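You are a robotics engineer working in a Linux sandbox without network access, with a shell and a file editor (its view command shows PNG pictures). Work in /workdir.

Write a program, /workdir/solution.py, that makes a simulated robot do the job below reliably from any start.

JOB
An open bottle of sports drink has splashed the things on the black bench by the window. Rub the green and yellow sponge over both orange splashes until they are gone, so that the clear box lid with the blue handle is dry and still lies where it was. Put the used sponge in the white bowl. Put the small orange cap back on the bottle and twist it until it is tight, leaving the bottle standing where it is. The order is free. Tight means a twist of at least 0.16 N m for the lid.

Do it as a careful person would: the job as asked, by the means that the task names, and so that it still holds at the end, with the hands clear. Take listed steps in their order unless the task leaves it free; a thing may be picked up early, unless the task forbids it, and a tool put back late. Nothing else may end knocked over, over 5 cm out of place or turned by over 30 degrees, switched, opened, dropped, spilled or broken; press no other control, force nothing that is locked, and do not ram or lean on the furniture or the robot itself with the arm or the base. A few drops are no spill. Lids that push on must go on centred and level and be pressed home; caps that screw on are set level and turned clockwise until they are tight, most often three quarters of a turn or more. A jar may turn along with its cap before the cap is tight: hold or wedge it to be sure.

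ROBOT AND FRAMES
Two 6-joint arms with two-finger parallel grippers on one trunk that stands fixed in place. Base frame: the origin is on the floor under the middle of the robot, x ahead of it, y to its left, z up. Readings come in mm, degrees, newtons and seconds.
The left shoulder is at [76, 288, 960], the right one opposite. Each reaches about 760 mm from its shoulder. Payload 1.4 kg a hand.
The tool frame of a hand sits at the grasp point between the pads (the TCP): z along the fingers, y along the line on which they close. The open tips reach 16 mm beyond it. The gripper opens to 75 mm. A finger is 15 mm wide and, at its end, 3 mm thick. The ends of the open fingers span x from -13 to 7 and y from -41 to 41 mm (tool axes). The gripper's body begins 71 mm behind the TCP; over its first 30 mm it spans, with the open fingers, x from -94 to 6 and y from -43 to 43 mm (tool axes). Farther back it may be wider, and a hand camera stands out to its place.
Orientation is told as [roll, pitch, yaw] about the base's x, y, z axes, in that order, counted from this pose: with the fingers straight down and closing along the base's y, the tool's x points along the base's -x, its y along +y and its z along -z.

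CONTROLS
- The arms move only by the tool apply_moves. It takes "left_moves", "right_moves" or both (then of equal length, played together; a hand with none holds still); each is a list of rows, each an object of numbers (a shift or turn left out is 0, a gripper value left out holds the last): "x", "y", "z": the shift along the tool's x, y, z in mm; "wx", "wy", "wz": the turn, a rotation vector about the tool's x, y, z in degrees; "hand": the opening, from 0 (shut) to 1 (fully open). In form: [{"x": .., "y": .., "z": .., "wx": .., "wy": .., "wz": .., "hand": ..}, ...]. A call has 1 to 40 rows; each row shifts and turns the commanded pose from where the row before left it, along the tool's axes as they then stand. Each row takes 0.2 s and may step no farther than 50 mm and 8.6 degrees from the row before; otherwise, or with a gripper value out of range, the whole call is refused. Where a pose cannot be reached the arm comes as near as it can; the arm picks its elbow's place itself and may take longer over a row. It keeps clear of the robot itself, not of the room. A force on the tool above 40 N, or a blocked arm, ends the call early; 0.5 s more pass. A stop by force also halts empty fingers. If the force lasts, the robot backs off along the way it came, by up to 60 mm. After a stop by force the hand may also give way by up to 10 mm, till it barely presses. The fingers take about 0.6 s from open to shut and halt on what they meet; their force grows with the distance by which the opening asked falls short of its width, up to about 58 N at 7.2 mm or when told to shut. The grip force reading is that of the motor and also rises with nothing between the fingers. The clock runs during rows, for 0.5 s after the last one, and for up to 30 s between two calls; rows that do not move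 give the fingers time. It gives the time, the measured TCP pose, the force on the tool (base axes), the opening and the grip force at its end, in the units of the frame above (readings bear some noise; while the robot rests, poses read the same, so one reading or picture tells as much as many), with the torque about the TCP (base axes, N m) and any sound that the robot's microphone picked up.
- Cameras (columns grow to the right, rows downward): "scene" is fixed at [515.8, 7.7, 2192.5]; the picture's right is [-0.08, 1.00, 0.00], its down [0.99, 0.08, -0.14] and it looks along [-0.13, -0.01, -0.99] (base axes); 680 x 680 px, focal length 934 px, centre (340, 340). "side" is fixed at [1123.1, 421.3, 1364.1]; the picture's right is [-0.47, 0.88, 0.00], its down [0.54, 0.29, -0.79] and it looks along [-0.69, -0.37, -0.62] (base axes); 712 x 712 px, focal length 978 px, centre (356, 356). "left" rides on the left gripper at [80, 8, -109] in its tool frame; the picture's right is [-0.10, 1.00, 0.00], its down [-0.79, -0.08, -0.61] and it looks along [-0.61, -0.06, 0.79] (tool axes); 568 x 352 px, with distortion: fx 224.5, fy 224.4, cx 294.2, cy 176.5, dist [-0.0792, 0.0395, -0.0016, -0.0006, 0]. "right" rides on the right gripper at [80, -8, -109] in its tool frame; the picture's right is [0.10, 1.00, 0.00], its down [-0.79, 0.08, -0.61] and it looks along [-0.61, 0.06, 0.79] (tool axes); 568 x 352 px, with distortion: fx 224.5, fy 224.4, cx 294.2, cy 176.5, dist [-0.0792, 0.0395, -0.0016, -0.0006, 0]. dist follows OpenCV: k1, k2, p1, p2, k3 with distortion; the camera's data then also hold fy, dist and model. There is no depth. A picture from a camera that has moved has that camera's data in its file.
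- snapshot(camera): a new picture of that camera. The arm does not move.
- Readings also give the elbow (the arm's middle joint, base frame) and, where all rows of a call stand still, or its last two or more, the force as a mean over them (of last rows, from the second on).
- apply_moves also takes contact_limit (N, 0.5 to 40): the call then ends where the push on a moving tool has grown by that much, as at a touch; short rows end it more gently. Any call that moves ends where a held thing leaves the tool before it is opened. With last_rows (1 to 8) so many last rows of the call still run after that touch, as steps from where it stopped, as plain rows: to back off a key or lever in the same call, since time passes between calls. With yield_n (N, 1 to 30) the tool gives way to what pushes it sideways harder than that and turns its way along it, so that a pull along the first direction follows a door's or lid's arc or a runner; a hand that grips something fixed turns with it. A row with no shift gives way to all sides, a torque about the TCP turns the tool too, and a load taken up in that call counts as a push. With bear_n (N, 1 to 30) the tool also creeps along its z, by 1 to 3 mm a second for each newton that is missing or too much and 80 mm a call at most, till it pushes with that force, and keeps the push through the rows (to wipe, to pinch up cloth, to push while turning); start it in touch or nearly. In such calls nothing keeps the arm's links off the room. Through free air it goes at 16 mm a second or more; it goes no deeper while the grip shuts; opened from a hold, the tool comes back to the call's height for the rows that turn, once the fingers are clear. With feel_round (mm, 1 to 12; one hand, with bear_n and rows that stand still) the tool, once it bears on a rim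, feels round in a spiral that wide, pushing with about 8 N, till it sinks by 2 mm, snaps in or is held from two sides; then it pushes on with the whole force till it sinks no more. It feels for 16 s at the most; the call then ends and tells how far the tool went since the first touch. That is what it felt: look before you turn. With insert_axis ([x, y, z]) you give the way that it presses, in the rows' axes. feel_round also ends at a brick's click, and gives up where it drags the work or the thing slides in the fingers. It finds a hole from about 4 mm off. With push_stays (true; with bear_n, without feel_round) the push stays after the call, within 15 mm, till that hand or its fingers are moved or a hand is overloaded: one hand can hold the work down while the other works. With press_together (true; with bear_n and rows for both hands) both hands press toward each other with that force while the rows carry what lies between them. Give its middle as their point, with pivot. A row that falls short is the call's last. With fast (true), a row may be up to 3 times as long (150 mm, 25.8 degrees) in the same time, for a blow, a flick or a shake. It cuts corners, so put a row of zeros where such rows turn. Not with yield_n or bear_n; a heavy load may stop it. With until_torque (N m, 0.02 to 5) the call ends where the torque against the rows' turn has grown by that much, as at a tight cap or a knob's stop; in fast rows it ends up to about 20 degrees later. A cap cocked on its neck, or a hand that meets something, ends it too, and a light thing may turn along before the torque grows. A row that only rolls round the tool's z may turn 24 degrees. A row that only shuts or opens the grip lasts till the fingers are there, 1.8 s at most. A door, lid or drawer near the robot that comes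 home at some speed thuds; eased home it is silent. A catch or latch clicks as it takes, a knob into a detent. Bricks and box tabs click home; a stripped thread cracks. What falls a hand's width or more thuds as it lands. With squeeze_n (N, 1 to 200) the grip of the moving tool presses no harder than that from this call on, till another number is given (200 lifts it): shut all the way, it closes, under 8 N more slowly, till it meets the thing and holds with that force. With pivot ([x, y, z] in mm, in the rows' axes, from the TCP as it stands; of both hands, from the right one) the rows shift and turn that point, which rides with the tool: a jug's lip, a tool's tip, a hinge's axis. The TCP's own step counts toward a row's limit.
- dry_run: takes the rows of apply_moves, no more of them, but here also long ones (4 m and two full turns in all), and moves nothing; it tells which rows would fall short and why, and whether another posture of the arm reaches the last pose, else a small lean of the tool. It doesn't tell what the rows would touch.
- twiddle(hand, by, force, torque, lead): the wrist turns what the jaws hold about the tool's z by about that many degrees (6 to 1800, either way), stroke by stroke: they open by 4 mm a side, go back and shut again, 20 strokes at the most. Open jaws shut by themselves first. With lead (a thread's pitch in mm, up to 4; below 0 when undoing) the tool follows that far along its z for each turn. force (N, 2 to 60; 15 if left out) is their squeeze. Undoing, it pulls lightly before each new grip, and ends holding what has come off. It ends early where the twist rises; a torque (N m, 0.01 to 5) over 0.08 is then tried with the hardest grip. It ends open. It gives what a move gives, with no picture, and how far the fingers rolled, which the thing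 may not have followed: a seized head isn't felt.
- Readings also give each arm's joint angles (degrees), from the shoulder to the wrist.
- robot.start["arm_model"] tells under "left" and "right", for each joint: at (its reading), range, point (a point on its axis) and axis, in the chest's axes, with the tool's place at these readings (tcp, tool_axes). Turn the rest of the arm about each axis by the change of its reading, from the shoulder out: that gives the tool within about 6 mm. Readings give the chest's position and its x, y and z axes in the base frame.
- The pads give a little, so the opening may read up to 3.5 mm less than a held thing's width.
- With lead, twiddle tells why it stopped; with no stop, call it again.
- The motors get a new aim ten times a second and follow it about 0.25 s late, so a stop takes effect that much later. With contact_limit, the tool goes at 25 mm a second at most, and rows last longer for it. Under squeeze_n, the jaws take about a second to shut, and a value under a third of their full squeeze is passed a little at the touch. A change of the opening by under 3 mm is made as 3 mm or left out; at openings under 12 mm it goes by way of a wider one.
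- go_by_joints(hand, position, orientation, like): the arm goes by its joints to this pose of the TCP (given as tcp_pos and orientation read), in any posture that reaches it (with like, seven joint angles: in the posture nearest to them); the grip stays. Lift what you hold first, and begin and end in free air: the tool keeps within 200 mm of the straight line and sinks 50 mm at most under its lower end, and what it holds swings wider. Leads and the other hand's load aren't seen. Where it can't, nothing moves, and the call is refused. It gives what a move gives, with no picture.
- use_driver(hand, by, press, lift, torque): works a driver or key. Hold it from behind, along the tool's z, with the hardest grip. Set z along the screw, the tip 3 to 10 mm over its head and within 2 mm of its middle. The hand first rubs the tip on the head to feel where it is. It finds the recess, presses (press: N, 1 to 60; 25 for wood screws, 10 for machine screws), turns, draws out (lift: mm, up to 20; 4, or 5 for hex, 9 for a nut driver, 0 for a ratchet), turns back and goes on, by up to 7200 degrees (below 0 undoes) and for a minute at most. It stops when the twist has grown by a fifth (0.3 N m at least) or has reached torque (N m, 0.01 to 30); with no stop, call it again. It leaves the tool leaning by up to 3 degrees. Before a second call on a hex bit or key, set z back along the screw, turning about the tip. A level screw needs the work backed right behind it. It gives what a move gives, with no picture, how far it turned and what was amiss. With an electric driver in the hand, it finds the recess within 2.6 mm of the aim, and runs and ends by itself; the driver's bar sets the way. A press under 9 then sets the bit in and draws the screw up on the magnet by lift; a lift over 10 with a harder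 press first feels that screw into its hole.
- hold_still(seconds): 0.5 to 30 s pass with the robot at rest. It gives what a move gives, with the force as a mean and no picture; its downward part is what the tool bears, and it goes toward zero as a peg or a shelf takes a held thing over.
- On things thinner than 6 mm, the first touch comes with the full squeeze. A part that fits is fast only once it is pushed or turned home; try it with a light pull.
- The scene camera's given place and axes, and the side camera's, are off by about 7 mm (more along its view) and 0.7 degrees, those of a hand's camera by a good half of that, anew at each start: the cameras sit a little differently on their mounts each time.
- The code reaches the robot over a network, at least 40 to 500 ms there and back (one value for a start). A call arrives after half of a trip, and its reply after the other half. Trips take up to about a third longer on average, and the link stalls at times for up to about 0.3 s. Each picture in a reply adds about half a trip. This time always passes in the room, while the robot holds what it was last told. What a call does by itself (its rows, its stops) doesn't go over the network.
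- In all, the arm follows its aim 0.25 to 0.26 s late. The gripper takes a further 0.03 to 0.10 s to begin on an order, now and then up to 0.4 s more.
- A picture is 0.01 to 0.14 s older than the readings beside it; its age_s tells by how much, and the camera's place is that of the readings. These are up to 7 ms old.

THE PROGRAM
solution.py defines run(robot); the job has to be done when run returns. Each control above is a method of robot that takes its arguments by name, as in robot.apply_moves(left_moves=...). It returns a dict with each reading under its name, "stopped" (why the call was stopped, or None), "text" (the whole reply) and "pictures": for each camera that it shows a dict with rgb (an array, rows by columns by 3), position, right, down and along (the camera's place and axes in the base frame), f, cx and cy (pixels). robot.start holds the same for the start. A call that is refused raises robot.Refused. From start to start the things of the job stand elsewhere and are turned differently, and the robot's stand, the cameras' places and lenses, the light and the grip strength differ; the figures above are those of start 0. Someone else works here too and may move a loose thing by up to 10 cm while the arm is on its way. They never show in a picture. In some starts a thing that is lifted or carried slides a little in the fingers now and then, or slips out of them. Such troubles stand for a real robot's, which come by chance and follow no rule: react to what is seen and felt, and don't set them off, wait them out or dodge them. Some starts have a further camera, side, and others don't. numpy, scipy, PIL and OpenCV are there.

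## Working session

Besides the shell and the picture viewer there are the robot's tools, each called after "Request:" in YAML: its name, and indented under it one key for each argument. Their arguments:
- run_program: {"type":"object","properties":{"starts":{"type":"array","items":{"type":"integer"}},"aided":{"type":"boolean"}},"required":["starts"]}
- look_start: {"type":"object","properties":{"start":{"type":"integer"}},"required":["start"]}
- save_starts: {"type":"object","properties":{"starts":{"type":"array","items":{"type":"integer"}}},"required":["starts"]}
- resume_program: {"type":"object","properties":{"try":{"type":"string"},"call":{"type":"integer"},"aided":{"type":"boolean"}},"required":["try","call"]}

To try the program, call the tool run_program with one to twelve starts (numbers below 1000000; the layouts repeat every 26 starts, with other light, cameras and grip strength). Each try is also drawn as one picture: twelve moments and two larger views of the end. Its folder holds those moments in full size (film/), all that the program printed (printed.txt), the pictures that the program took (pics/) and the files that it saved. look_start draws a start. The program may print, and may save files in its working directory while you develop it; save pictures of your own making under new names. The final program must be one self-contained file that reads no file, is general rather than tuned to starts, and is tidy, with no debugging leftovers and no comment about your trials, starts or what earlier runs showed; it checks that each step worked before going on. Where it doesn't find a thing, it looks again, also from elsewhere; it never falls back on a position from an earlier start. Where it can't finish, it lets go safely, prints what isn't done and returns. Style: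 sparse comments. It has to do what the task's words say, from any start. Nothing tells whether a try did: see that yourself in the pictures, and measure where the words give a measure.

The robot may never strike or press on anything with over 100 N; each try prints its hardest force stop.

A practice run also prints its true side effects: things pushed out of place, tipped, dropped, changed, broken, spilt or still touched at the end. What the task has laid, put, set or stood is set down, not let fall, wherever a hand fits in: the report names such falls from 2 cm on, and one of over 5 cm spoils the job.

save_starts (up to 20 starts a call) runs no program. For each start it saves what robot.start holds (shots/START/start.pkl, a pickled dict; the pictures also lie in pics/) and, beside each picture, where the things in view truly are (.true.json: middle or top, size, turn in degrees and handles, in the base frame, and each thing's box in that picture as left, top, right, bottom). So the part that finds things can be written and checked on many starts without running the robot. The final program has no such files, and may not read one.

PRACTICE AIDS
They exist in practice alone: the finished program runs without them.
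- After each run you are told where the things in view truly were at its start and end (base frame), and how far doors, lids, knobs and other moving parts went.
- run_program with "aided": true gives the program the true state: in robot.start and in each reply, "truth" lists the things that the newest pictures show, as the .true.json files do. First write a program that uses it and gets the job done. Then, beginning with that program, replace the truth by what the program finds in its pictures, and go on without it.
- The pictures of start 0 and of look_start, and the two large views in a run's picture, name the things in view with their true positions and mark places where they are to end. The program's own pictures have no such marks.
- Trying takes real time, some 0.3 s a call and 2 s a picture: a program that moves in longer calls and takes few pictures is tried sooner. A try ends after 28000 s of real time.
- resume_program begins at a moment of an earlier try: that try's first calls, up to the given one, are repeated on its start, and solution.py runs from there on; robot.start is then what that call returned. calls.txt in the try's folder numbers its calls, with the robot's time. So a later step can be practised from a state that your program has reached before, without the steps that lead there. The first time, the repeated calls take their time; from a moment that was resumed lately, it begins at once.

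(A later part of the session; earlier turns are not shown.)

```bash
cd /workdir; cat src/c_map.py src/d_arm.py src/e_room.py
```

```text
class Unknown:
    """Some numbers to be estimated, with the spread that they are expected to have about zero."""

    def __init__(self, spread):
        self.spread = np.array(spread, float)
        self.value = np.zeros(len(self.spread))


class Place(Unknown):
    """Where a thing stands for as long as nobody moves it."""

    def __init__(self, T):
        super().__init__([0.01, 0.01, 30, 100, 100, 0.4])
        self.first = pose([T[0, 3], T[1, 3], BENCH], rot([0, 0, heading(T)]))

    @property
    def T(self):
        return nudged(self.first, self.value)


class Survey:
    """Bundle adjustment of the things' places, one arm's joint errors and the cameras' mounts."""

    def __init__(self, side):
        self.side = side
        self.joints = Unknown([1.0, 1.5, 2.5, 3.5, 2.0, 3.0, 0.7, 0.7, 0.7])
        self.mounts = {side: Unknown([0.3, 0.3, 0.3, 3.5, 3.0, 4.0]), "scene": Unknown([0.5, 0.5, 0.5, 5, 5, 10])}
        self.places, self.sights, self.views = {}, [], []

    def error_slope(self, reading):
        """How the tool's true pose follows the joints' zero errors and their sag under the arm's weight."""
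        posture = Posture(self.side, reading)
        J = posture.jacobian()
        out = np.cross(posture.axes[1], UP)
        overhang = (apply(reading, [-44, 0, -110]) - posture.points[1:4]) @ out
        return np.c_[J, J[:, 1:4] * (overhang - [400, 200, 0]) / 200]

    def true_pose(self, reading):
        return nudged(reading, self.error_slope(reading) @ self.joints.value)

    def add_view(self, view):
        if view.reading is None:
            view.slack = Unknown([0.01] * 6)
        else:
            view.slack = Unknown([0.15, 0.15, 0.15, 0.8, 0.8, 0.8])
            view.slope = self.error_slope(view.reading)
        self.views.append(view)
        self.aim(view)

    def aim(self, view):
        mount = self.mounts[view.name].value
        view.T = view.given @ pose(mount[3:], rot(mount[:3]))
        if view.reading is not None:
            view.tool = nudged(view.reading, view.slope @ self.joints.value + view.slack.value)
            view.T = view.tool @ inverse(view.reading) @ view.T

    def add_sight(self, sight, place):
        """place None stands for the fingers of the view's own hand."""
        sight.place, sight.blur = place, Unknown([0.3])
        self.sights.append(sight)

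    def terms(self, sight):
        """A sight's misfit in pixels and its slope for each unknown."""
        view = sight.view
        T = view.tool if sight.place is None else sight.place.T
        error, slope = sight.misfit(T)

        def about(point):
            return np.c_[slope[:, :3] + np.radians(np.cross(T[:3, 3] - point, slope[:, 3:])), slope[:, 3:]]

        camera_axes = np.kron(np.eye(2), view.T[:3, :3])
        slopes = [(self.mounts[view.name], -about(view.T[:3, 3]) @ camera_axes),
                  (sight.blur, np.ones((len(error), 1)))]
        if sight.place is not None:
            slopes.append((sight.place, slope))
            if view.reading is not None:
                by_tool = -about(view.tool[:3, 3])
                slopes += [(view.slack, by_tool), (self.joints, by_tool @ view.slope)]
        return error + sight.blur.value, slopes

    def solve(self, tolerances=(3, 1.5, 0.7, 0.7)):
        for tolerance in tolerances:
            terms = [self.terms(sight) for sight in self.sights]
            unknowns = list(dict.fromkeys(unknown for _, slopes in terms for unknown, _ in slopes))
            if not unknowns:
                return
            ends = np.cumsum([len(unknown.value) for unknown in unknowns])
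            index = {unknown: np.arange(end - len(unknown.value), end) for unknown, end in zip(unknowns, ends)}
            prior = 1 / np.concatenate([unknown.spread for unknown in unknowns]) ** 2
            normal, pull = np.diag(prior), prior * np.concatenate([unknown.value for unknown in unknowns])
            for error, slopes in terms:
                at = np.concatenate([index[unknown] for unknown, _ in slopes])
                slope = np.hstack([part for _, part in slopes])
                weight = 1 / (1 + (error / tolerance) ** 2) / 0.8 ** 2
                normal[np.ix_(at, at)] += slope.T * weight @ slope
                pull[at] += slope.T @ (weight * error)
            step = np.linalg.solve(normal, pull)
            for unknown in unknowns:
                unknown.value = unknown.value - step[index[unknown]]
            for view in self.views:
                self.aim(view)


CRUISE = 770.0
JOINT_PLAY = np.array([0.13, 0.7, 0.33, 0.22, 0.22, 0.22])
JOINT_STIFFNESS = np.radians([80.0, 80.0, 80.0, 10.0, 10.0, 10.0])
ROW_KEYS = "x", "y", "z", "wx", "wy", "wz"


class Trouble(Exception):
    """A step did not work out."""


def line(A, B, step=30.0, turn=5.0):
    """Poses from A to B, easing out toward the end."""
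    twist = twist_between(A, B)
    count = int(np.ceil(max(np.linalg.norm(twist[3:]) / step, np.linalg.norm(twist[:3]) / turn, 1e-3)))
    shares = np.cumsum([1.0] * count + ([0.6, 0.3, 0.1] if count > 1 else [0.3]))
    return [nudged(A, twist * share / shares[-1]) for share in shares]


class Arm:
    """Moves one arm in true poses, allowing for its reading errors and for the friction in its joints."""

    def __init__(self, robot, side, survey):
        self.robot, self.side, self.survey = robot, side, survey
        self.note(robot.start)
        self.command = self.reading
        self.mount = inverse(self.reading) @ View(side, robot.start["pictures"][side]).given
        self.last_view, self.bend = None, np.zeros(6)

    def note(self, reply):
        self.reply = reply
        turn = Rotation.from_euler("xyz", reply[self.side + "_orientation"], degrees=True).as_matrix()
        self.reading = pose(reply[self.side + "_tcp_pos"], turn @ FINGERS_DOWN)
        self.opening, self.squeeze = reply[self.side + "_opening"], reply[self.side + "_grasp_force"]
        self.torque = np.array(reply[self.side + "_wrist_torque"])

    def true(self, reading):
        T = self.survey.true_pose(reading)
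        if self.last_view is None:
            return T
        away = np.linalg.norm(twist_between(self.last_view.reading, reading) * [3, 3, 3, 1, 1, 1])
        return nudged(T, self.last_view.slack.value * np.exp(-(away / 120) ** 2))

    @property
    def T(self):
        return self.true(self.reading)

    def as_read(self, T):
        reading = T
        for _ in range(4):
            reading = nudged(reading, twist_between(self.true(reading), T))
        return reading

    def joints(self, reading):
        return Posture(self.side, reading).joints

    def reaches(self, T, stretch=500.0, roll=110.0):
        return Posture(self.side, self.as_read(T)).reachable(stretch, roll)

    def send(self, commands, opening=None, **options):
        rows = []
        for command in commands:
            start, twist = self.command, twist_between(self.command, command)
            parts = int(max(np.linalg.norm(twist[:3]) / 8.5, np.linalg.norm(twist[3:]) / 49)) + 1
            for part in range(1, parts + 1):
                before, self.command = self.command, nudged(start, twist * part / parts)
                step = inverse(before) @ self.command
                rows.append(dict(zip(ROW_KEYS, map(float, np.r_[step[:3, 3], rotvec(step[:3, :3])]))))
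        if opening is not None:
            rows[0]["hand"] = float(np.clip(opening / FULL_OPENING, 0, 1))
        for k in range(0, len(rows), 40):
            reply = self.robot.apply_moves(**{self.side + "_moves": rows[k:k + 40]}, **options)
            self.note(reply)
            stopped = reply["stopped"] or next((key for key in reply if "out of reach" in key), None)
            if stopped:
                self.relax()
                raise Trouble(stopped)

    def relax(self):
        """Command the pose that the arm is in, so that the command is known again."""
        self.command, self.bend = self.reading, np.zeros(6)
        self.note(self.robot.go_by_joints(
            hand=self.side, position=self.reply[self.side + "_tcp_pos"],
            orientation=self.reply[self.side + "_orientation"], like=self.reply[self.side + "_joint angles"]))

    def follow(self, readings, play=JOINT_PLAY, force=(0, 0, 0), point=(0, 0, 0), afresh=False, **options):
        """Lead each joint by its play, so that it arrives in spite of its friction, and by its share of a
        force to be exerted at a point of the tool. Joints that stay keep their aim, unless afresh."""
        at = self.joints(self.reading)
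        aim = at if afresh else self.joints(self.command) - self.bend
        commands, bend = [], self.bend
        for k, reading in enumerate(readings):
            posture, T = Posture(self.side, reading), self.true(reading)
            moving = abs(posture.joints - at) > 0.04
            aim = np.where(moving, posture.joints + play * np.sign(posture.joints - at), aim)
            at = np.where(moving, posture.joints, at)
            wanted = Posture(self.side, T).torques(force, apply(T, point)) / JOINT_STIFFNESS
            self.bend = bend + (wanted - bend) * min(1, (k + 1) / min(4, len(readings)))
            commands.append(posture.bent(aim + self.bend - posture.joints))
        self.send(commands, **options)

    def move(self, T, step=30.0, **options):
        self.follow(line(self.reading, self.as_read(T), step), **options)

    def travel(self, T, **options):
        """Straight up, across above everything on the bench, and straight down."""
        if self.T[2, 3] < CRUISE - 15:
            self.move(shifted(self.T, [0, 0, CRUISE - self.T[2, 3]]))
        top = shifted(T, [0, 0, max(0.0, CRUISE - T[2, 3])])
        if abs(self.joints(self.reading)[5] - self.joints(top)[5]) > 130:
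            halfway = (self.T[:3, 3] + top[:3, 3]) / 2
            self.move(pose(halfway, lean(bearing(self.side, halfway), 15)))
        self.move(top, **options)
        if T[2, 3] < CRUISE:
            self.move(T)

    def settle(self, T, tolerance=1.2, tries=3):
        """Creep to T, pulling a little harder on the joints that stick."""
        goal, play = self.as_read(T), JOINT_PLAY
        for _ in range(tries):
            off = twist_between(self.reading, goal)
            if np.linalg.norm(off[3:]) < tolerance and np.linalg.norm(off[:3]) < tolerance:
                return True
            before = self.joints(self.reading)
            self.follow(line(self.reading, goal, 3.0, 1.0), play)
            wanted, moved = self.joints(goal) - before, self.joints(self.reading) - before
            play = np.where((abs(wanted) > 0.06) & (abs(moved) < 0.4 * abs(wanted)), play + 0.1, JOINT_PLAY)
        return False

    def feel_down(self, T, push=2.5, point=(0, 0, 0), steps=6):
        """Sink along the plumb line through T till the tool rests on something."""
        for step in range(steps):
            before = self.T[2, 3]
            self.follow([self.as_read(shifted(T, (before - 1 - T[2, 3]) * UP))] * 3, force=-push * UP, point=point)
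            P('   feel', np.round(self.T[:3, 3] - T[:3, 3], 1))
            if step and before - self.T[2, 3] < 0.5:
                return
        raise Trouble("the hand met nothing where it should have")

    def grip(self, opening, **options):
        self.send([self.command], opening, **options)

    def look(self):
        picture = self.robot.snapshot(camera=self.side)["pictures"][self.side]
        view = View(self.side, picture, self.reading, self.opening)
        view.given = self.reading @ self.mount
        self.survey.add_view(view)
        self.last_view = view
        return view




def hand_spheres(side, opening):
    """Rows of centre and radius that cover the hand, in the tool frame."""
    spheres = []
    for sign in (-1, 1):
        for share in np.linspace(0, 1, 7):
            z, radius = 13 - 84 * share, 3 + 7 * share
            for x in np.linspace(2 - 6 * share, -6 - 68 * share, 5):
                spheres.append([x, sign * (opening / 2 + radius - 1), z, radius])
    spheres += [[x, y, -88, 18] for x in (-10, -33, -55, -78) for y in (-32, 0, 32)]
    spheres += [[-44, 0, z, 36] for z in (-115, -140, -166)]
    camera = np.array([88, 8 if side == "left" else -8, -119])
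    spheres += [[*camera, 22]] + [[*(camera + ([-20, 0, -100] - camera) * share), 10] for share in (0.25, 0.45, 0.65)]
    return np.array(spheres, float)


def arm_spheres(side, T, opening):
    spheres = hand_spheres(side, opening)
    joints = Posture(side, T).points
    links = np.vstack([np.linspace(joints[2], joints[3], 5), joints[3:5]])
    return np.vstack([apply(T, spheres[:, :3]), links]), np.r_[spheres[:, 3], np.full(len(links), 40.0)]


def box_distance(points, half):
    outside = abs(points) - half
    return np.linalg.norm(np.maximum(outside, 0), axis=1) + np.minimum(outside.max(1), 0)


def distance_to(name, points):
    """Rough distance from points in a thing's frame to the thing."""
    r, z = np.hypot(points[:, 0], points[:, 1]), points[:, 2]
    if name == "bottle":
        width = np.interp(z, [145, 190], [BOTTLE_RADIUS, 17])
        return box_distance(np.c_[r - width + 32, z], [32, BOTTLE_HEIGHT + 3])
    if name == "bowl":
        hollow = np.minimum(z - 3, 0.7 * (z - r + 37))
        return np.maximum(box_distance(np.c_[r, z], [BOWL_RADIUS + 1, BOWL_HEIGHT + 1]), hollow)
    if name == "sponge":
        return box_distance(points, SPONGE_SIZE * [0.5, 0.5, 1])
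    if name == "cap":
        return box_distance(np.c_[r, z], [CAP_RADIUS, CAP_HEIGHT])
    return np.minimum(box_distance(points, [106, 168, LID_HEIGHT]), box_distance(points, [32, 68, 22]))


def gap_between(points, things, radii=0.0):
    """The least gap between spheres and the things, which are given as poses by name."""
    return min([(distance_to(name, apply(inverse(T), points)) - radii).min() for name, T in things.items()] + [1e3])


def clearance(side, T, opening, things):
    """The least gap between the arm at T and the things or the bench."""
    centres, radii = arm_spheres(side, T, opening)
    raised = (centres - T[:3, 3]) @ T[:3, 2] < -60
    return min((centres[raised, 2] - radii[raised]).min() - BENCH, gap_between(centres, things, radii))


def straddle(thing, yaw, tilt, clear=2.0):
    """The tool pose that has the pads beside a thing's middle and the fingertips just clear of the bench."""
    R = lean(yaw, tilt)
    pad = R @ [-2.5, 0, 10.8]
    return pose(thing[:3, 3] + [-pad[0], -pad[1], clear - (finger_end(1, 0) @ R[2]).min()], R)


def room_above(side, T, opening, things):
    """The least gap for the arm on its way down to T."""
    return min(clearance(side, shifted(T, height * UP), opening, things) for height in (0, 30, 60, 100, 150, 200))
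```

```bash
cd /workdir; cat src/f_see.py
```

```text
BENCH_ZONE = (260, 700, -480, 480)
PERIOD = {"sponge": 180.0, "lid": 360.0}
BODY = {"cap": PARTS["cap"][0][1], "sponge": slab(96, 64, 6, -4, 34)}
OPENING = {"cap": 55.0, "sponge": FULL_OPENING}
TIP_HEIGHT = {"cap": 2.0, "sponge": 10.0}
FOOT = {"cap": 16.0, "sponge": 45.0, "bottle": 32.0, "bowl": 46.0, "lid": 106.0}
CAP_SQUEEZE = 40.0
SPONGE_PINCH = 42.0  # pinched much thinner, foam squirts out of the fingers

# Place, yaw and tilt for the left hand; the right one's are mirrored.
REST = (330, 330, 850), 0, 0
OUTLOOKS = [((400, 150, 800), 0, -20), ((400, 150, 800), -70, 0), ((400, 150, 800), 50, 0), ((420, 230, 770), 0, 10),
            ((460, 50, 800), 0, -10), ((460, 330, 800), 0, -10), ((380, 0, 780), -30, 0)]


class Hand:
    """An arm with its camera and its own survey of the bench: finds, picks and sets down things."""

    def __init__(self, robot, side):
        self.robot, self.side, self.survey = robot, side, Survey(side)
        self.arm = Arm(robot, side, self.survey)
        self.held = self.grip = None
        self.calibrated, self.ignored = False, set()

    def where(self, name):
        if name not in self.survey.places:
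            raise Trouble(f"the {name} is not to be seen")
        return self.survey.places[name].T

    def things(self, *but):
        return {name: place.T for name, place in self.survey.places.items() if name not in but}

    def go_to(self, position, yaw, tilt, **options):
        sign = 1 if self.side == "left" else -1
        self.arm.travel(pose(np.multiply(position, [1, sign, 1]), lean(yaw * sign, tilt)), **options)

    def picture(self, margin=3, hide_held=True):
        view = self.arm.look()
        for sign in (-1, 1):
            view.hide(apply(view.tool, finger_hull(sign, view.opening)), margin)
        if self.held and hide_held:
            view.hide(apply(view.tool @ self.grip, BODY[self.held]), 2)
        return view

    def measure_fingers(self):
        view = self.arm.look()
        parts = [("dark", finger_end(sign, view.opening), 40) for sign in (-1, 1)]

        def tips(rim):
            own = apply(inverse(view.tool), rim)
            return (own[:, 2] > 4) & (own[:, 0] > -6)

        sight = match(view, parts, view.tool, np.array([0, 0, 0, 4, 4, 4]), (8, 6, 4, 2.5, 2, 1.5), tips)
        P('fingers', self.side, view.opening, sight.quality, sight.good)
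        if sight.quality > 0.6:
            self.survey.add_sight(sight, None)
            self.survey.solve()

    def find(self, view, name, tolerance):
        """The best sight of a thing in the view, and whether it is where it was."""
        place = self.survey.places.get(name)
        if place is not None:
            sight = match(view, PARTS[name], place.T, np.array([1, 1, 3, 3, 3, 3.0]))
            P('    pred', name, round(sight.quality, 2), sight.good, sight.visible, np.round(twist_between(place.T, sight.T), 1))
            if sight.quality > 0.6 and tolerance < 30:
                return sight, True
        best = None
        for score, guess in candidates(view, name, BENCH_ZONE, 2):
            sight = match(view, PARTS[name], guess, np.array([2, 2, 8, 10, 10, 10.0]))
            stayed = place is not None and np.linalg.norm((guess - place.T)[:2, 3]) < tolerance
            merit = score * sight.quality + 0.15 * stayed
            P('    cand', name, round(score, 2), round(sight.quality, 2), np.round(guess[:2, 3]), stayed)
            if merit > 0.5 and (best is None or merit > best[0]):
                best = merit, sight, stayed
        return best[1:] if best else (None, False)

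    def observe(self, view, names=PARTS):
        """Add what the view shows to the survey, and return the names of the things seen."""
        earlier = {sight.view for sight in self.survey.sights if sight.view.name == view.name and sight.place}
        practised = len(earlier) >= (1 if view.name == "scene" else 3)
        seen = set()
        for name in [name for name in names if name not in self.ignored and name != self.held]:
            sight, stayed = self.find(view, name, 15 if practised else 80)
            if sight is None:
                continue
            if not stayed:
                P('  NEW PLACE', name, np.round(sight.T[:3, 3]))
                self.survey.places[name] = Place(sight.T)
            turn = heading(sight.T) - heading(self.where(name))
            if name in PERIOD:
                turn -= wrap(turn, PERIOD[name])
            sight.points = sight.points @ rot([0, 0, turn]).T
            self.survey.add_sight(sight, self.survey.places[name])
            seen.add(name)
        self.survey.solve()
        return seen

    def look(self, *names):
        return self.observe(self.picture(), names or PARTS)

    def picture_from_above(self):
        view = View("scene", self.robot.snapshot(camera="scene")["pictures"]["scene"])
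        self.survey.add_view(view)
        centres, radii = arm_spheres(self.side, self.arm.T, self.arm.opening)
        for part in (slice(None, -7), slice(-7, None)):
            view.hide((centres[part, None] + radii[part, None, None] * circle(1, 0, 8)).reshape(-1, 3), 2)
        if self.held:
            view.hide(apply(self.arm.T @ self.grip, BODY[self.held]))
        return view

    def calibrate(self):
        """Pictures of the fingers and of the things from several sides tell the arm's and the camera's errors."""
        self.go_to((430, 250, 830), 0, 25)
        for opening in (FULL_OPENING, 30):
            self.arm.grip(opening)
            self.measure_fingers()
        self.arm.grip(FULL_OPENING)
        for outlook in OUTLOOKS[:4]:
            self.go_to(*outlook)
            self.look()
        self.calibrated = True

    def look_around(self, *needed):
        """Look the bench over, and from one place after another while a needed thing is missing."""
        if not self.calibrated:
            self.calibrate()
        seen = self.look() | self.observe(self.picture_from_above())
        for outlook in OUTLOOKS:
            if seen.issuperset(needed):
                return
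            self.go_to(*outlook)
            seen |= self.look() | self.observe(self.picture_from_above())
        for name in set(needed) - seen:
            self.survey.places.pop(name, None)

    def confirm(self, *needed):
        """Make sure that nothing has been moved, and that the needed things are in sight."""
        before = self.things()
        self.check_hold()
        view = self.picture()
        seen = self.observe(view, before)
        if not seen.issuperset(needed):
            seen |= self.observe(self.picture_from_above(), before)
            seen |= {name for name in needed if match(view, PARTS[name], self.where(name), flat(3)).quality > 0.35}
        moved = any(np.linalg.norm((self.where(name) - T)[:2, 3]) > 20 for name, T in before.items())
        if moved or not seen.issuperset(needed):
            raise Trouble("things are not where they were")

    def pick(self, name, yaw, tilt, along=0.0):
        """The fingertips first touch the bench: the camera's height then tells how far off the thing is."""
        def facing(thing):
            turn = yaw + (wrap(heading(thing) - yaw, PERIOD[name]) if name in PERIOD else 0)
            return pose(thing[:3, 3], rot([0, 0, turn]))

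        def goal(thing, clear=2.0):
            return straddle(facing(thing) @ pose([along, 0, 0]), heading(facing(thing)), tilt, clear)

        arm, clear = self.arm, TIP_HEIGHT[name]
        arm.travel(goal(self.where(name), clear + 100), opening=OPENING[name])
        self.confirm()
        arm.move(goal(self.where(name), clear + 30))
        self.confirm(name)
        thing = self.where(name)
        arm.move(goal(thing), step=5)
        arm.feel_down(goal(thing))
        view = self.picture()
        thing = shifted(thing, (apply(view.tool, finger_end(1, 0))[:, 2].min() - BENCH) * UP)
        sight = match(view, PARTS[name], thing, flat(8), WIDE)
        P('  pick', round(sight.quality, 2), np.round(twist_between(self.where(name), sight.T), 1))
        if sight.quality < 0.4:
            raise Trouble(f"the {name} is not where it was")
        thing = sight.T if name == "cap" else thing
        arm.move(goal(thing, clear + 1), step=3)
        arm.settle(goal(thing, clear), 1.5)
        if name == "cap":
            arm.grip(0, squeeze_n=CAP_SQUEEZE)
            view = self.picture(1)
            self.grip = inverse(view.tool) @ facing(match(view, PARTS[name], thing, flat(3.2)).T)
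        else:
            self.grip = inverse(arm.T) @ facing(thing)
            self.grip[1, 3] = 0
            arm.grip(SPONGE_PINCH, squeeze_n=200)
        P('  grip', np.round((self.grip - inverse(goal(thing, clear)) @ thing)[:3, 3], 1), arm.opening)
        self.held = name
        del self.survey.places[name]
        arm.move(shifted(arm.T, 20 * UP), step=8)
        self.check_hold()

    def holds(self, name):
        return 27 < self.arm.opening < 34 if name == "cap" else self.arm.squeeze > 1.5

    def check_hold(self):
        name = self.held
        if name and not self.holds(name):
            self.held = None
            raise Trouble(f"the {name} is not in the fingers")

    def carry(self, spot):
        """Bring the held thing to a pose by the lowest way that is clear."""
        arm, goal, things = self.arm, spot @ inverse(self.grip), self.things()
        start = arm.T

        def clear(T):
            return (arm.reaches(T, 508, 115) and clearance(self.side, T, arm.opening, things) > 10
                    and gap_between(apply(T @ self.grip, BODY[self.held][::3]), things) > 8)

        for rise in range(0, 150, 15):
            height = max(start[2, 3], goal[2, 3]) + rise
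            ends = [shifted(T, (height - T[2, 3]) * UP) for T in (start, goal)]
            if all(clear(T) for T in line(*ends, 25, 10)):
                for T in ends:
                    arm.move(T)
                    self.check_hold()
                return arm.move(goal)
        arm.travel(goal)

    def set_down(self, spot):
        """From above the spot, lower the held thing till it rests, let go and rise."""
        arm, T = self.arm, spot @ inverse(self.grip)
        self.check_hold()
        arm.move(shifted(T, 4 * UP), step=5)
        arm.feel_down(T, point=self.grip[:3, 3], steps=14)
        name, self.held = self.held, None
        arm.follow([arm.reading] * 2, afresh=True)
        arm.grip(OPENING[name])
        arm.move(shifted(arm.T, 55 * UP), step=8)

    def free_spots(self):
        """Clear places on the bench, no nearer its edges than other things, to set the held thing down."""
        things, body, options = self.things(), BODY[self.held][::3], []
        feet = np.vstack([apply(T, circle(FOOT[name], 0, 12)) for name, T in things.items()])
        low, high = feet.min(0) + FOOT[self.held], feet.max(0) - FOOT[self.held]
        for x in np.arange(low[0], high[0], 20):
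            for y in np.arange(low[1], high[1], 20):
                for swing in (0, -30, 30, -60, 60):
                    spot = pose([x, y, BENCH], rot([0, 0, bearing(self.side, np.array([x, y])) + swing]))
                    gap = gap_between(apply(spot, body), things)
                    if gap > 15:
                        way = np.linalg.norm((spot - self.arm.T)[:2, 3])
                        options.append((min(gap, 35) - 0.05 * (way + abs(swing)), spot))
        for _, spot in sorted(options, key=lambda option: -option[0]):
            T = spot @ inverse(self.grip)
            if self.arm.reaches(T) and room_above(self.side, T, OPENING[self.held], things) > 8:
                yield spot

    def put_on_bench(self, spot=None):
        spot = next(self.free_spots(), None) if spot is None else spot
        if spot is None:
            raise Trouble(f"no room to set the {self.held} down")
        self.carry(shifted(spot, 25 * UP))
        self.confirm()
        self.set_down(spot)

    def recover(self):
        """After trouble: keep what is still held, else open the fingers, and rise clear of the work."""
        arm = self.arm
        arm.note(self.robot.hold_still(seconds=0.5))
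        arm.relax()
        if not (self.held and self.holds(self.held)):
            self.held = None
            arm.grip(max(arm.opening, OPENING["cap"]) if arm.opening < 38 else FULL_OPENING)
        if arm.T[2, 3] < CRUISE:
            arm.move(shifted(arm.T, 40 * UP), step=8)
```

```bash
cd /workdir; cat src/h_wipe.py src/i_run.py; cat dev/b.sh dev/dbg.py
```

```text
LID_GRID = np.stack(np.meshgrid(np.arange(-86.0, 87, 2), np.arange(-148.0, 149, 2), [LID_HEIGHT]), -1)[:, :, 0]
LID_ENDS = (abs(LID_GRID[..., 1]) > 66) & (abs(LID_GRID[..., :2]).sum(-1) < 220)
STROKE, OVERLAP, LANE_RANGE = 55.0, 6.0, (100.0, 125.0)
RUB = np.array([-1.5, 0.0, -3.0])


def grown(mask, cells):
    return cv2.dilate(mask.astype(np.uint8), np.ones((2 * cells + 1,) * 2, np.uint8)) > 0


def splashes(view, lid):
    """How orange the points of the lid's grid are, and which of them are in view and free of glare."""
    points = apply(lid, LID_GRID)
    rgb, seen = cv2.GaussianBlur(view.sample(view.rgb, points), (0, 0), 0.8), view.sees(points)
    if not (seen & LID_ENDS).any():
        return 0.0, seen & LID_ENDS
    grey, warmth = rgb.mean(-1), -np.diff(rgb)
    usual = np.median(grey[seen & LID_ENDS])
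    tone = (warmth - np.percentile(warmth[seen & LID_ENDS], 30, axis=0)).min(-1) / (usual + 30)
    seen = LID_ENDS & ~grown(~seen | (grey > 2 * usual), 2)
    P('   tone', view.name, np.round(np.percentile(tone[seen], [90, 99, 99.9, 100]), 2) if seen.any() else '', seen.mean().round(2), usual.round())
    return tone * seen, seen


def lanes_over(wet):
    """Where along the lid the sponge has to cross it to cover the wet points and miss the handle."""
    lanes = []
    for sign in (-1, 1):
        y = sign * LID_GRID[wet][:, 1]
        y, half = y[y > 0], SPONGE_SIZE[1] / 2 - OVERLAP
        if len(y):
            ends = [y.min() + half, y.max() - half] if np.ptp(y) > 2 * half else [(y.min() + y.max()) / 2]
            lanes += list(sign * np.clip(ends, *LANE_RANGE))
    return lanes


class Wiper:
    """Wipes the lid with the left hand and brings the sponge to the bowl, if need be by way of the right hand."""

    def __init__(self, left, right):
        self.left, self.right = left, right
        self.hand, self.wet, self.wiped = left, np.zeros(LID_GRID.shape[:2], bool), False

    @staticmethod
    def grasps(hand, sponge, things):
        """Ways to take the sponge, the best first: yaw, tilt, place along it, and its pose in the tool."""
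        options = []
        for yaw in heading(sponge) + np.array([0, 180]):
            frame = pose(sponge[:3, 3], rot([0, 0, yaw]))
            for tilt in range(0, 46, 5):
                for along in (0, -12):
                    T = straddle(frame @ pose([along, 0, 0]), yaw, tilt)
                    if hand.arm.reaches(T, 505):
                        gap = room_above(hand.side, T, FULL_OPENING, things)
                        grip = inverse(shifted(T, (TIP_HEIGHT["sponge"] - 2) * UP)) @ frame
                        if gap > 2:
                            options.append((min(gap, 15) - 0.3 * abs(tilt - 15) + 0.3 * along, yaw, tilt, along, grip))
        return [option[1:] for option in sorted(options, key=lambda option: -option[0])]

    def into_bowl(self, hand, grip):
        """The sponge's pose in the bowl's frame that this hand reaches best, or None."""
        bowl, things = self.hand.where("bowl"), self.hand.things("sponge")
        toward = bearing(hand.side, bowl[:3, 3])
        for short in (0, 6, 12):
            for swing in sorted(range(-90, 91, 15), key=abs):
                spot = pose(bowl[:3, 3], rot([0, 0, toward])) @ pose([-short, 0, 6 + short / 2], rot([0, 0, swing]))
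                T = spot @ inverse(grip)
                if hand.arm.reaches(T, 505) and room_above(hand.side, T, FULL_OPENING, things) > 2:
                    return inverse(bowl) @ spot

    def on_lid(self, x, y, height=0.0):
        """The sponge's pose across the lid, x counted away from the robot."""
        lid = self.left.where("lid")
        across = rot([0, 0, wrap(heading(lid), 180)])
        return pose(apply(lid, [0, y, LID_HEIGHT + height]) + across @ [x, 0, 0], across)

    def can_wipe(self, grip):
        return all(self.left.arm.reaches(self.on_lid(x, y) @ inverse(grip))
                   for x in (-STROKE, STROKE - 10) for y in lanes_over(self.wet))

    def inspect(self):
        """Note which points of the lid are wet. Where it was wet, a faint tint counts, and so does being hidden."""
        hand = self.left
        views = hand.picture(8), hand.picture_from_above()
        if not set.union(*[hand.observe(view, ["lid"]) for view in views]):
            raise Trouble("the lid is not where it was")
        (near, in_near), (far, in_far) = [splashes(view, match(view, PARTS["lid"], hand.where("lid"), flat(2)).T)
                                          for view in views]
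        tone, hidden = np.maximum(near, far) * LID_ENDS, self.wet & ~in_near & ~in_far
        self.wet = (tone > 0.2) | (tone > 0.07) & grown(self.wet, 2) | hidden & (hidden.sum() > 25)
        P('WET', self.wet.sum(), hidden.sum(), np.round(lanes_over(self.wet)))

    def stroke(self, lane):
        """Draw the sponge across the lid toward the robot; pushed away, the soft arm would dig in."""
        hand, arm = self.left, self.left.arm

        def at(x, height=0.0):
            return self.on_lid(x, lane, height) @ inverse(hand.grip)

        start = next((x for x in np.arange(STROKE, 0, -5) if arm.reaches(at(x), 503)), None)
        if start is None:
            raise Trouble("the lid is out of reach")
        arm.move(at(start, 25))
        hand.confirm()
        arm.move(at(start, 4), step=6)
        arm.feel_down(at(start), point=hand.grip[:3, 3], steps=14)
        height = arm.T[2, 3] - at(start)[2, 3]
        arm.follow([arm.as_read(at(x, height)) for x in np.arange(start - 5, -STROKE - 1, -5)],
                   force=RUB, point=hand.grip[:3, 3])
        P('  stroke', lane, start, round(height, 1), np.round((inverse(self.on_lid(0, lane)) @ arm.T @ hand.grip)[:3, 3], 1))
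        arm.move(shifted(arm.T, 28 * UP), step=8)

    def wipe(self):
        """Rub till no orange shows, each lane twice for the sake of a film too thin to show."""
        hand, lanes = self.left, lanes_over(self.wet)
        for count in range(6):
            hand.carry(self.on_lid(-25, (20, 50)[count % 2] * -np.sign(lanes[0]), 35))
            self.inspect()
            if not self.wet.any():
                return
            lanes = lanes_over(self.wet)
            for lane in lanes * 2:
                self.stroke(lane)

    def pass_over(self, taker):
        """Set the sponge on the bench where the hand that needs it has a grasp that suits."""
        for spot in self.hand.free_spots():
            if any(self.suits(taker, grasp[3]) for grasp in self.grasps(taker, spot, self.hand.things())):
                P('PASS', spot[:2, 3], heading(spot))
                self.hand.put_on_bench(spot)
                return self.change_to(taker)
        raise Trouble("no room to pass the sponge on")

    def change_to(self, hand):
        self.hand.go_to(*REST)
        self.hand = hand
        hand.look_around("sponge", "bowl")

    def suits(self, hand, grip):
        if hand is self.left and not self.wiped:
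            return self.can_wipe(grip)
        return not self.wiped or self.into_bowl(hand, grip) is not None

    def fetch(self):
        hand = self.hand
        grasps = self.grasps(hand, hand.where("sponge"), hand.things("sponge"))
        if not grasps:
            self.change_to(self.right if hand is self.left else self.left)
            raise Trouble("no room for the hand at the sponge")
        suited = [grasp for grasp in grasps if self.suits(hand, grasp[3])] or grasps
        best = next((grasp for grasp in suited if self.into_bowl(hand, grasp[3]) is not None), suited[0])
        P('grasp', hand.side, np.round(best[:3]), len(grasps), len(suited))
        hand.pick("sponge", *best[:3])

    def lay_in_bowl(self, inside):
        hand = self.hand
        hand.carry(shifted(hand.where("bowl") @ inside, 60 * UP))
        hand.confirm("bowl")
        hand.set_down(hand.where("bowl") @ inside)
        view = hand.picture()
        rgb = view.sample(view.rgb, apply(hand.where("bowl"), turned((10, 38), (20, 38), (30, 38)))[None])[0]
        P('IN BOWL', np.mean(rgb[:, 1] - rgb[:, 2] > 0.15 * (rgb.mean(1) + 30)))
        if np.mean(rgb[:, 1] - rgb[:, 2] > 0.15 * (rgb.mean(1) + 30)) < 0.3:
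            raise Trouble("the sponge is not in the bowl")
        self.right.ignored |= {"sponge"}
        self.right.survey.places.pop("sponge", None)

    def work(self):
        self.hand.look_around("bowl", *[] if self.hand.held else ["sponge"], *[] if self.wiped else ["lid"])
        for outlook in OUTLOOKS:
            if not self.wiped and not self.wet.any():
                self.left.go_to(*outlook)
                self.inspect()
        self.wiped = self.wiped or not self.wet.any()
        for _ in range(4):
            hand, other = self.hand, self.right if self.hand is self.left else self.left
            if not hand.held:
                self.fetch()
            if not self.wiped and hand is self.left and self.can_wipe(hand.grip):
                self.wipe()
                self.wiped = True
            inside = self.into_bowl(hand, hand.grip) if self.wiped else None
            if inside is not None:
                return self.lay_in_bowl(inside)
            self.pass_over(other if self.wiped else self.left)
        raise Trouble("the sponge does not get to the bowl")


def carry_out(robot, job, tries=6):
    """Work at a job, starting over after trouble. Returns None, or what kept it from being done."""
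    problem = None
    for _ in range(tries):
        try:
            if problem:
                job.hand.recover()
            return job.work()
        except (Trouble, robot.Refused) as trouble:
            problem = str(trouble)
            P('TROUBLE', problem); print('trouble:', problem)
    return problem


def withdraw(robot, hand, troubled):
    """Set down whatever is still held, and take the hand away."""
    for _ in range(3):
        try:
            if troubled:
                hand.recover()
            if hand.held:
                hand.put_on_bench()
            return hand.go_to(*REST)
        except (Trouble, robot.Refused) as trouble:
            troubled = True
            P('TROUBLE withdraw', trouble)


def run(robot):
    robot = Spy(robot)
    left, right = Hand(robot, "left"), Hand(robot, "right")
    robot.arms = [left.arm, right.arm]; robot.watch = ['sponge', 'plastic bowl']
    withdraw(robot, right, False)
    wiper = Wiper(left, right)
    problem = carry_out(robot, wiper)
    withdraw(robot, wiper.hand, problem)
    if not wiper.wiped or wiper.wet.any():
        print("Not done: the lid is not dry.")
    if problem:
        print(f"Not done: the sponge is not in the bowl ({problem}).")
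    robot.watch = ['lid', 'orange sports drink bottle']
    problem = carry_out(robot, Capper(right))
    withdraw(robot, right, problem)
    if problem:
        print(f"Not done: the cap is not tight on the bottle ({problem}).")
    robot.snapshot(camera='scene')
#!/bin/bash
cd /workdir; dev/build.sh src/a_geo.py dev/dbg.py src/b_vis.py src/c_map.py src/d_arm.py src/e_room.py src/f_see.py "$@"
import pickle,glob,time
np.set_printoptions(linewidth=200,suppress=True)
LOG=open('log.txt','w')
RESUME=None
def P(*a): print(*a,file=LOG); LOG.flush()
def records(d):
    f=open(f'/workdir/runs/{d}/rec.pkl','rb'); out=[]
    while True:
        try: out.append(pickle.load(f))
        except EOFError: break
    for n,k,r in out:
        for c,p in r['pictures'].items():
            if 'png' in p: p['rgb']=cv2.imdecode(p['png'],1)
    if 'rgb' not in out[0][2]['pictures']['scene']:
        files=[x for x in sorted(glob.glob(f'/workdir/runs/{d}/pics/*.png')) if '/000_' not in x]
        for c,p in out[0][2]['pictures'].items(): p['rgb']=cv2.imread(f'/workdir/runs/{d}/pics/000_{c}.png')[...,::-1]
        for n,k,r in out[1:]:
            for c,p in r['pictures'].items(): p['rgb']=cv2.imread(files.pop(0))[...,::-1]
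    return out
class Spy:
    def __init__(s,robot):
        s.r=robot; s.Refused=getattr(robot,'Refused',RuntimeError); s.truth={}; s.n=0; s.watch=[]; s.arms=[]
        s.old=records(RESUME[0])[:RESUME[1]+1] if RESUME else []
        s.start=s.old[0][2] if s.old else robot.start
        s.rec=open('rec.pkl','wb'); s.see(s.start); s.keep('start',{},s.start)
    def keep(s,name,k,r):
        r=dict(r); r['pictures']={c:{**{a:b for a,b in p.items() if a!='rgb'},'png':cv2.imencode('.png',np.asarray(p['rgb'],np.uint8))[1]} for c,p in r.get('pictures',{}).items()}
        pickle.dump((name,k,r),s.rec); s.rec.flush()
    def see(s,r):
        for t in r.get('truth') or []: s.truth[t['name']]=t
    def __getattr__(s,name):
        def call(**k):
            s.n+=1
            if s.n<len(s.old):
                while name=='snapshot' and s.old[s.n][0]!=name:
                    s.see(s.old[s.n][2]); s.keep(*s.old[s.n]); s.last=s.old[s.n][2]
                    for a in s.arms: a.note(s.last)
                    s.n+=1
                if name!='snapshot' and s.old[s.n][0]=='snapshot':
                    s.n-=1; return s.last
                r=s.old[s.n][2]
                if name!='snapshot': s.last=r
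            else: r=getattr(s.r,name)(**k)
            s.see(r); s.keep(name,k,r)
            if name=='snapshot': P(f'#{s.n} snap',k['camera'])
            else:
                h=k.get('hand') or ('left' if 'left_moves' in k else 'right')
                opts={a:(np.round(b,2).tolist() if isinstance(b,(list,float)) else b) for a,b in k.items() if not a.endswith('_moves')}
                n=len(k.get(h+'_moves',[]))
                extra=[l for l in r['text'].split('\n') if not l.startswith(('left_','right_','chest','time')) and 'joints allow' not in l]
                tr=[(*t['centre'],t.get('yaw'),t.get('tilt')) for t in [s.truth.get(n) for n in s.watch] if t]
                tr=' '.join('('+','.join('%g'%x for x in t if x is not None)+')' for t in tr)
                f=lambda v:'['+' '.join('%g'%x for x in v)+']'
                if h+'_tcp_pos' in r:
                    P(f'#{s.n}',name if name!='apply_moves' else '',h[0],n,opts or '','t%.0f'%r['time'],f(r[h+'_tcp_pos']),f(r[h+'_orientation']),'F',f(r[h+'_contact_force']),'M',f(r[h+'_wrist_torque']),'op',r[h+'_opening'],r[h+'_grasp_force'],'STOP '+str(r['stopped']) if r['stopped'] else '',tr,extra or '')
            return r
        return call
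    def t(s,name): 
        t=s.truth.get(name); return t and (t.get('centre'),t.get('yaw'))
```

```bash
cd /workdir; cat src/g_cap.py; cat dev/replay.py dev/pic.py dev/lay.py
```

```text
SEAT_DEPTH, HOOK_TIP = 6.5, 11.0
PRESS, TIGHT, WRIST_DRAG = 30.0, 0.16, 0.08
WRIST_ABOVE_CAP = 17.0
CAPPED = [("orange", turned((16, RING_HEIGHT - 1), (CAP_RADIUS, 215.3), (CAP_RADIUS - 1.2, 216.5)), 48)]


class Capper:
    """Puts the cap on with the right hand. Offsets are the cap's mouth from the neck's top: outward, left, up."""

    def __init__(self, hand):
        self.hand, self.arm = hand, hand.arm
        self.neck = self.turn = None
        self.on_neck, self.total = False, 0.0

    def best_grasp(self, cap, tilts):
        """The merit, yaw and tilt of the best way to reach a cap on the bench; merit is below 0 if there is none."""
        things, options = self.hand.things("cap"), [(-1, 0, 0)]
        for tilt in tilts:
            for yaw in range(-120, 121, 10):
                T = straddle(cap, yaw, tilt)
                if Posture("right", T).reachable(508) and self.arm.reaches(T):
                    gap = room_above("right", T, OPENING["cap"], things)
                    if gap > 3:
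                        options.append((30 + min(gap, 25) - 0.5 * abs(tilt - 15) - 0.02 * abs(yaw), yaw, tilt))
        return max(options)

    def fetch(self):
        """Take the cap; a hand that has to lean far for it sees the neck badly, so it first brings it nearer."""
        hand = self.hand
        for again in (False, True):
            merit, yaw, tilt = self.best_grasp(hand.where("cap"), range(0, 21, 5))
            if merit < 0:
                merit, yaw, tilt = self.best_grasp(hand.where("cap"), range(25, 51, 5))
            P('grasp', merit, yaw, tilt)
            if merit < 0:
                raise Trouble("no room for the hand at the cap")
            hand.pick("cap", yaw, tilt)
            if tilt <= 20 or again:
                return
            spot = next((spot for spot in hand.free_spots() if self.best_grasp(spot, (5, 15))[0] > 40), None)
            if spot is None:
                return
            hand.put_on_bench(spot)
            hand.look_around("cap")

    def aim(self, offset, turn=None, tip=0.0):
        """The tool's pose for an offset, with the cap turned and its outer side tipped down."""
        turn = self.turn if turn is None else turn
        return self.neck @ pose(offset, rot([0, tip, 0]) @ rot([0, 0, turn])) @ inverse(self.hand.grip)

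    @property
    def offset(self):
        return (inverse(self.neck) @ self.arm.T @ self.hand.grip)[:3, 3]

    def set_neck(self, bottle):
        top = apply(bottle, BOTTLE_HEIGHT * UP)
        self.neck = pose(top, rot([0, 0, bearing("right", top)]))

    def turn_range(self):
        turns = [turn for turn in range(-120, 121, 5) if self.arm.reaches(self.aim([0, 0, 0], turn), roll=108)]
        if len(turns) < 12:
            raise Trouble("the bottle is out of reach")
        return min(turns), max(turns)

    def sight(self, height=None):
        """Find the held cap and the bottle's ring in one picture; height is the cap's, where a touch tells it."""
        self.hand.check_hold()
        view = self.hand.picture(1, hide_held=False)
        eye, expected = view.T[:3, 3], view.tool @ self.hand.grip
        cap = match(view, PARTS["cap"], expected, flat(3))
        askew = match(view, PARTS["cap"], expected, np.array([8, 8, 0, 3, 3, 0.0]))
        pivot = twist_between(expected, askew.T)[:3] @ view.tool[:3, 1]
        if cap.quality < 0.6 and askew.quality > 0.8 and abs(pivot) > 8:
            raise Trouble("the cap has turned in the fingers")
        ray = unit(cap.T[:3, 3] - eye)
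        away = (expected[:3, 3] - eye) @ ray if height is None else (self.neck[2, 3] + height - eye[2]) / ray[2]
        view.hide(apply(cap.T, PARTS["cap"][0][1]), 1)
        guesses = [self.neck[:3, 3], eye + away * ray]
        ring = max((match(view, PARTS["bottle"], pose([x, y, BENCH]), flat(4))
                    for x, y, _ in guesses), key=lambda sight: sight.good)
        P('   sight', round(cap.quality, 2), round(pivot, 1), ring.good, np.round(eye + away * ray - expected[:3, 3], 1), np.round((ring.T - self.neck)[:2, 3], 1))
        if cap.quality < 0.5 or ring.good < 10:
            return False
        self.hand.grip[:3, 3] = apply(inverse(view.tool), eye + away * ray)
        self.neck[:2, 3] = ring.T[:2, 3]
        return True

    def bear(self, outward, push, tip=0.0):
        """Lean on what is under the cap and return the height reached."""
        T = self.aim([outward, 0, self.offset[2] - 1], tip=tip)
        self.arm.follow([self.arm.as_read(T)] * 3, force=-push * UP, point=self.hand.grip[:3, 3])
        P('   bear', np.round(self.offset, 1))
        return self.offset[2]

    def find_neck(self, turns):
        for turn in turns:
            self.turn = turn
            if np.linalg.norm(self.offset[:2]) > 30:
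                self.arm.travel(self.aim([0, 0, 35]))
            else:
                self.arm.move(self.aim([0, 0, 35]))
            self.hand.confirm("bottle")
            self.set_neck(self.hand.where("bottle"))

    def touch_rim(self):
        self.arm.move(self.aim([4, 0, 10]), step=6)
        self.sight()
        self.arm.move(self.aim([4, 0, 1]), step=2)
        self.arm.feel_down(self.aim([4, 0, 0]), point=self.hand.grip[:3, 3])

    def hook(self):
        """Bring the tipped cap in aslant, so that its low side catches the neck, and lay it level."""
        self.arm.move(self.aim(self.offset * [1, 1, 0] + 9 * UP), step=2)
        start = [9, 0, 9.5]
        self.arm.move(self.aim(start, tip=HOOK_TIP), step=3)
        self.sight()
        for _ in range(4):
            if abs(self.offset[1]) < 0.5:
                break
            self.arm.move(self.aim(start, tip=HOOK_TIP), step=3)
        P('   start', np.round(self.offset, 1))
        self.arm.follow([self.arm.as_read(self.aim([d, 0, d + 0.5], tip=HOOK_TIP)) for d in np.arange(8, -4.1, -1)])
        P('   hooked', np.round(self.offset, 1))
        for outward, push, share in ((-2, 2.5, 1), (-1.5, 2.5, 0.6), (-1, 3, 0.3), (0, 3, 0), (0, 5, 0)):
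            self.bear(outward, push, HOOK_TIP * share)

    def seated(self):
        """Whether the cap has sunk over the neck; either way its place in the hand is measured anew."""
        sunk = self.offset[2] < -4
        seen = self.sight(-SEAT_DEPTH if sunk else 0.0)
        return sunk and (not seen or np.linalg.norm(self.offset[:2]) < 3)

    def seat(self):
        self.set_neck(self.hand.where("bottle"))
        last = min(self.turn_range()[1] - 5, 85)
        self.find_neck([0, last / 2, last])
        self.touch_rim()
        for attempt in range(5):
            done = self.seated()
            P('SEAT', attempt, done, np.round(self.offset, 1))
            if done:
                self.hand.held, self.on_neck, self.total = None, True, 0.0
                return
            self.hook()
        raise Trouble("the cap does not go over the neck")

    def twist(self, angles, push):
        """Turn clockwise about the cap's axis, bearing straight down on it; returns the torque read."""
        T = self.arm.T
        centre = apply(T, self.hand.grip[:3, 3])
        poses = [pose(centre, rot([0, 0, -angle])) @ pose(-centre) @ T for angle in angles]
        self.arm.follow([self.arm.as_read(T) for T in poses], force=-push * UP, point=self.hand.grip[:3, 3], afresh=True)
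        return self.arm.torque[2]

    @property
    def turned_to(self):
        return heading(inverse(self.neck) @ self.arm.T @ self.hand.grip)

    def stroke(self, push):
        """Turn as far as the wrist goes or till the cap resists; the push keeps the bottle from turning along.
        Returns the angle turned, and the twist if the cap resisted from the first."""
        start, end = self.turned_to, max(self.turn_range()[0] + 15, -75)
        self.twist([0] * 4, push)
        idle = np.mean([self.twist([0] * 2, push) for _ in range(2)])
        felt = [idle + WRIST_DRAG] * 8
        while self.turned_to > end and len(felt) < 38:
            felt.append(self.twist([4, 8], push))
            at_once = len(felt) == 10 and min(felt[-2:]) > felt[0] + TIGHT + 0.05
            if at_once or len(felt) > 10 and np.mean(felt[-3:]) > np.median(felt[-11:-3]) + 0.085:
                break
        P('TORQUES', round(idle, 2), np.round(felt[8:], 2).tolist())
        angle = start - self.turned_to
        for share in (0.5, 0.25, 0.1, 0):
            self.twist([0] * 2, share * push)
        self.arm.grip(48)
        self.arm.move(shifted(self.arm.T, 25 * UP), step=8)
        return angle, np.mean(felt[-2:]) - felt[0] if len(felt) < 13 else 0.0

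    def find_cap(self):
        """Centre on the cap where it sits on the neck."""
        view = self.hand.picture(1)
        cap = match(view, CAPPED, pose([*self.neck[:2, 3], BENCH]), flat(5), WIDE)
        top = apply(cap.T, turned((5, 216), (10, 216)))[None]
        tone = np.median(view.sample(view.colour["orange"] / (view.colour["grey"] + 30), top))
        P('recentre', round(cap.quality, 2), np.round((cap.T - self.neck)[:2, 3], 1), round(tone, 2))
        if tone < 0.25:
            self.on_neck = False
            raise Trouble("the cap is not on the bottle")
        if cap.quality > 0.4:
            self.neck[:2, 3] = cap.T[:2, 3]

    def regrip(self):
        """Take the cap on the neck with the wrist right above it, where the push is steadiest."""
        self.hand.grip = inverse(straddle(np.eye(4), 0, WRIST_ABOVE_CAP))
        self.turn = min(self.turn_range()[1] - 5, 85)
        turns = np.linspace(self.turned_to, self.turn, 30)
        self.arm.follow([self.arm.as_read(self.aim([0, 0, 20], turn)) for turn in turns])
        for height in (12, -SEAT_DEPTH):
            self.arm.move(self.aim([0, 0, height]), step=6)
            self.find_cap()
        self.arm.settle(self.aim([0, 0, -SEAT_DEPTH]), 1.5)
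        self.arm.grip(20, squeeze_n=CAP_SQUEEZE)
        if not self.hand.holds("cap"):
            raise Trouble("the fingers missed the cap")

    def screw(self):
        self.arm.relax()
        for _ in range(6):
            angle, twist = self.stroke(PRESS + 3 * (self.total > 230))
            self.total += angle
            P('STROKE', round(angle), round(self.total), round(twist, 2))
            if twist > TIGHT and self.total > 180:
                return self.find_cap()
            self.regrip()
        raise Trouble("the cap does not come tight")

    def work(self):
        hand = self.hand
        if self.on_neck:
            self.regrip()
        else:
            if hand.held:
                hand.look_around("bottle")
                hand.put_on_bench()
            hand.look_around("cap", "bottle")
            self.fetch()
            self.seat()
        self.screw()
import os,sys
os.chdir('/workdir/dev')
def replay(run,patch=None,src=None,upto=10**9):
    s=open(src or f'/workdir/runs/{run}/solution.py').read().replace('RESUME=None',f'RESUME=({run!r},{upto})').replace("open('rec.pkl','wb')","open('/dev/null','wb')").replace("s.keep('start',{},s.start)","s.keep=lambda *a:None")
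    g={}; exec(s,g)
    if patch: patch(g)
    class End(BaseException): pass
    class Dummy:
        Refused=RuntimeError
        def __getattr__(s,n): raise End()
    try: g['run'](Dummy())
    except End: pass
    return g
# usage: pic.py rundir cols scale  callnumber...   (snapshots by Spy call number; run may be given as run:call)
import sys,pickle,cv2,numpy as np
def recs(d):
    f=open(f'/workdir/runs/{d}/rec.pkl','rb'); out=[]
    while True:
        try: out.append(pickle.load(f))
        except EOFError: return out
d,cols,sc=sys.argv[1],int(sys.argv[2]),float(sys.argv[3]); R={}; ims=[]
for a in sys.argv[4:]:
    if ':' in a: d,a=a.split(':')
    if d not in R: R[d]=recs(d)
    n=int(a)
    while not R[d][n][2]['pictures']: n+=1 if int(a)>=0 else -1
    c,p=list(R[d][n][2]['pictures'].items())[0]; im=cv2.imdecode(p['png'],1)[...,::-1]
    if c=='scene':
        C=np.array([470,30,440.])-p['position']; u=[C@p[k]/(C@p['along'])*p['f']+p[o] for k,o in(('right','cx'),('down','cy'))]
        im=cv2.warpAffine(np.ascontiguousarray(im),np.array([[1.15,0,284-1.15*u[0]],[0,1.15,176-1.15*u[1]]]),(568,352),flags=cv2.INTER_CUBIC)
    im=cv2.resize(np.ascontiguousarray(im),(int(568*sc),int(352*sc)),interpolation=cv2.INTER_AREA if sc<1 else cv2.INTER_CUBIC)
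    cv2.putText(im,f'{d[4:]} #{n}',(3,14),0,.5,(0,255,255),1); ims.append(im)
while len(ims)%cols: ims.append(ims[0]*0)
cv2.imwrite('/workdir/dev/m0.png',np.vstack([np.hstack(ims[i:i+cols]) for i in range(0,len(ims),cols)]))
from off import *
import json,numpy as np
globals().update({k:v for k,v in load().items() if not k.startswith('__')})
def layout(s):
    th={}
    for ss in (s%26,s%26+26):
      if ss<40:
        for c in('scene','left','right','side'):
            try:
              for t in json.load(open(f'/workdir/shots/{ss}/pics/000_{c}.true.json'))['things']: th[t['name']]=t
            except FileNotFoundError: pass
    T={k:np.array(th[n]['centre'][:2]) for k,n in dict(bowl='plastic bowl',sponge='sponge',bottle='orange sports drink bottle',cap='lid',lid='box lid').items() if n in th}
    if 'cap' not in T: T['cap']=T['lid']+[60,-530] if 'lid' in T else np.array({18:[530,-200],20:[580,-200]}[s%26])
    T['lid']=T['cap']-[60,-530]
    c=np.array(th['sponge']['corners'])[:,:2]; e=[c[1]-c[0],c[2]-c[1]]; e=max(e,key=np.linalg.norm); yaw=wrap(np.degrees(np.arctan2(e[1],e[0])),180)
    return {k:pose([*v,440],rot([0,0,yaw if k=='sponge' else 0])) for k,v in T.items()}
if __name__=='__main__':
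  for s in range(26):
    T=layout(s); S=T['sponge']; b=np.degrees(np.arctan2(S[1,3]-300,S[0,3]-60)); out=''
    for hand in('left','right'):
      ok=[]
      for tilt in range(-20,61,5):
        st=[]
        for flip in(0,180):
          for off in (0,15,-15):
            R=lean(heading(S)+flip,tilt); G=pose(apply(S,[off,0,14])-R@[-2,0,16],R); p=Posture(hand,G)
            if p.reachable(520): st.append(p.stretch)
        if st: ok.append((min(st),tilt))
      out+=f' {hand} '+(' tilts %d..%d best %.0f'%(min(t for a,t in ok if a<505),max(t for a,t in ok if a<505),min(ok)[0]) if ok and min(ok)[0]<505 else str(np.round(ok[:0]+sorted(ok)[:1])))
    B=T['bowl']; bb=np.degrees(np.arctan2(B[1,3]-300,B[0,3]-60)); bw=[]
    for tilt in range(0,61,10):
        R=lean(bb,tilt); bw.append(int(Posture('left',pose(B[:3,3]+[0,0,20]-R@[-2,0,16],R)).stretch))
    Ld=T['lid']; lw=[]
    for tilt in range(0,61,20):
        R=lean(0,tilt); lw.append(int(Posture('left',pose(apply(Ld,[40,-108,22])-R@[-2,0,16],R)).stretch))
    print(s,np.round(S[:2,3]),'yaw %.0f rel %.0f'%(heading(S),wrap(heading(S)-b,180)),out,'bowl',bw,'wipe',lw)
```

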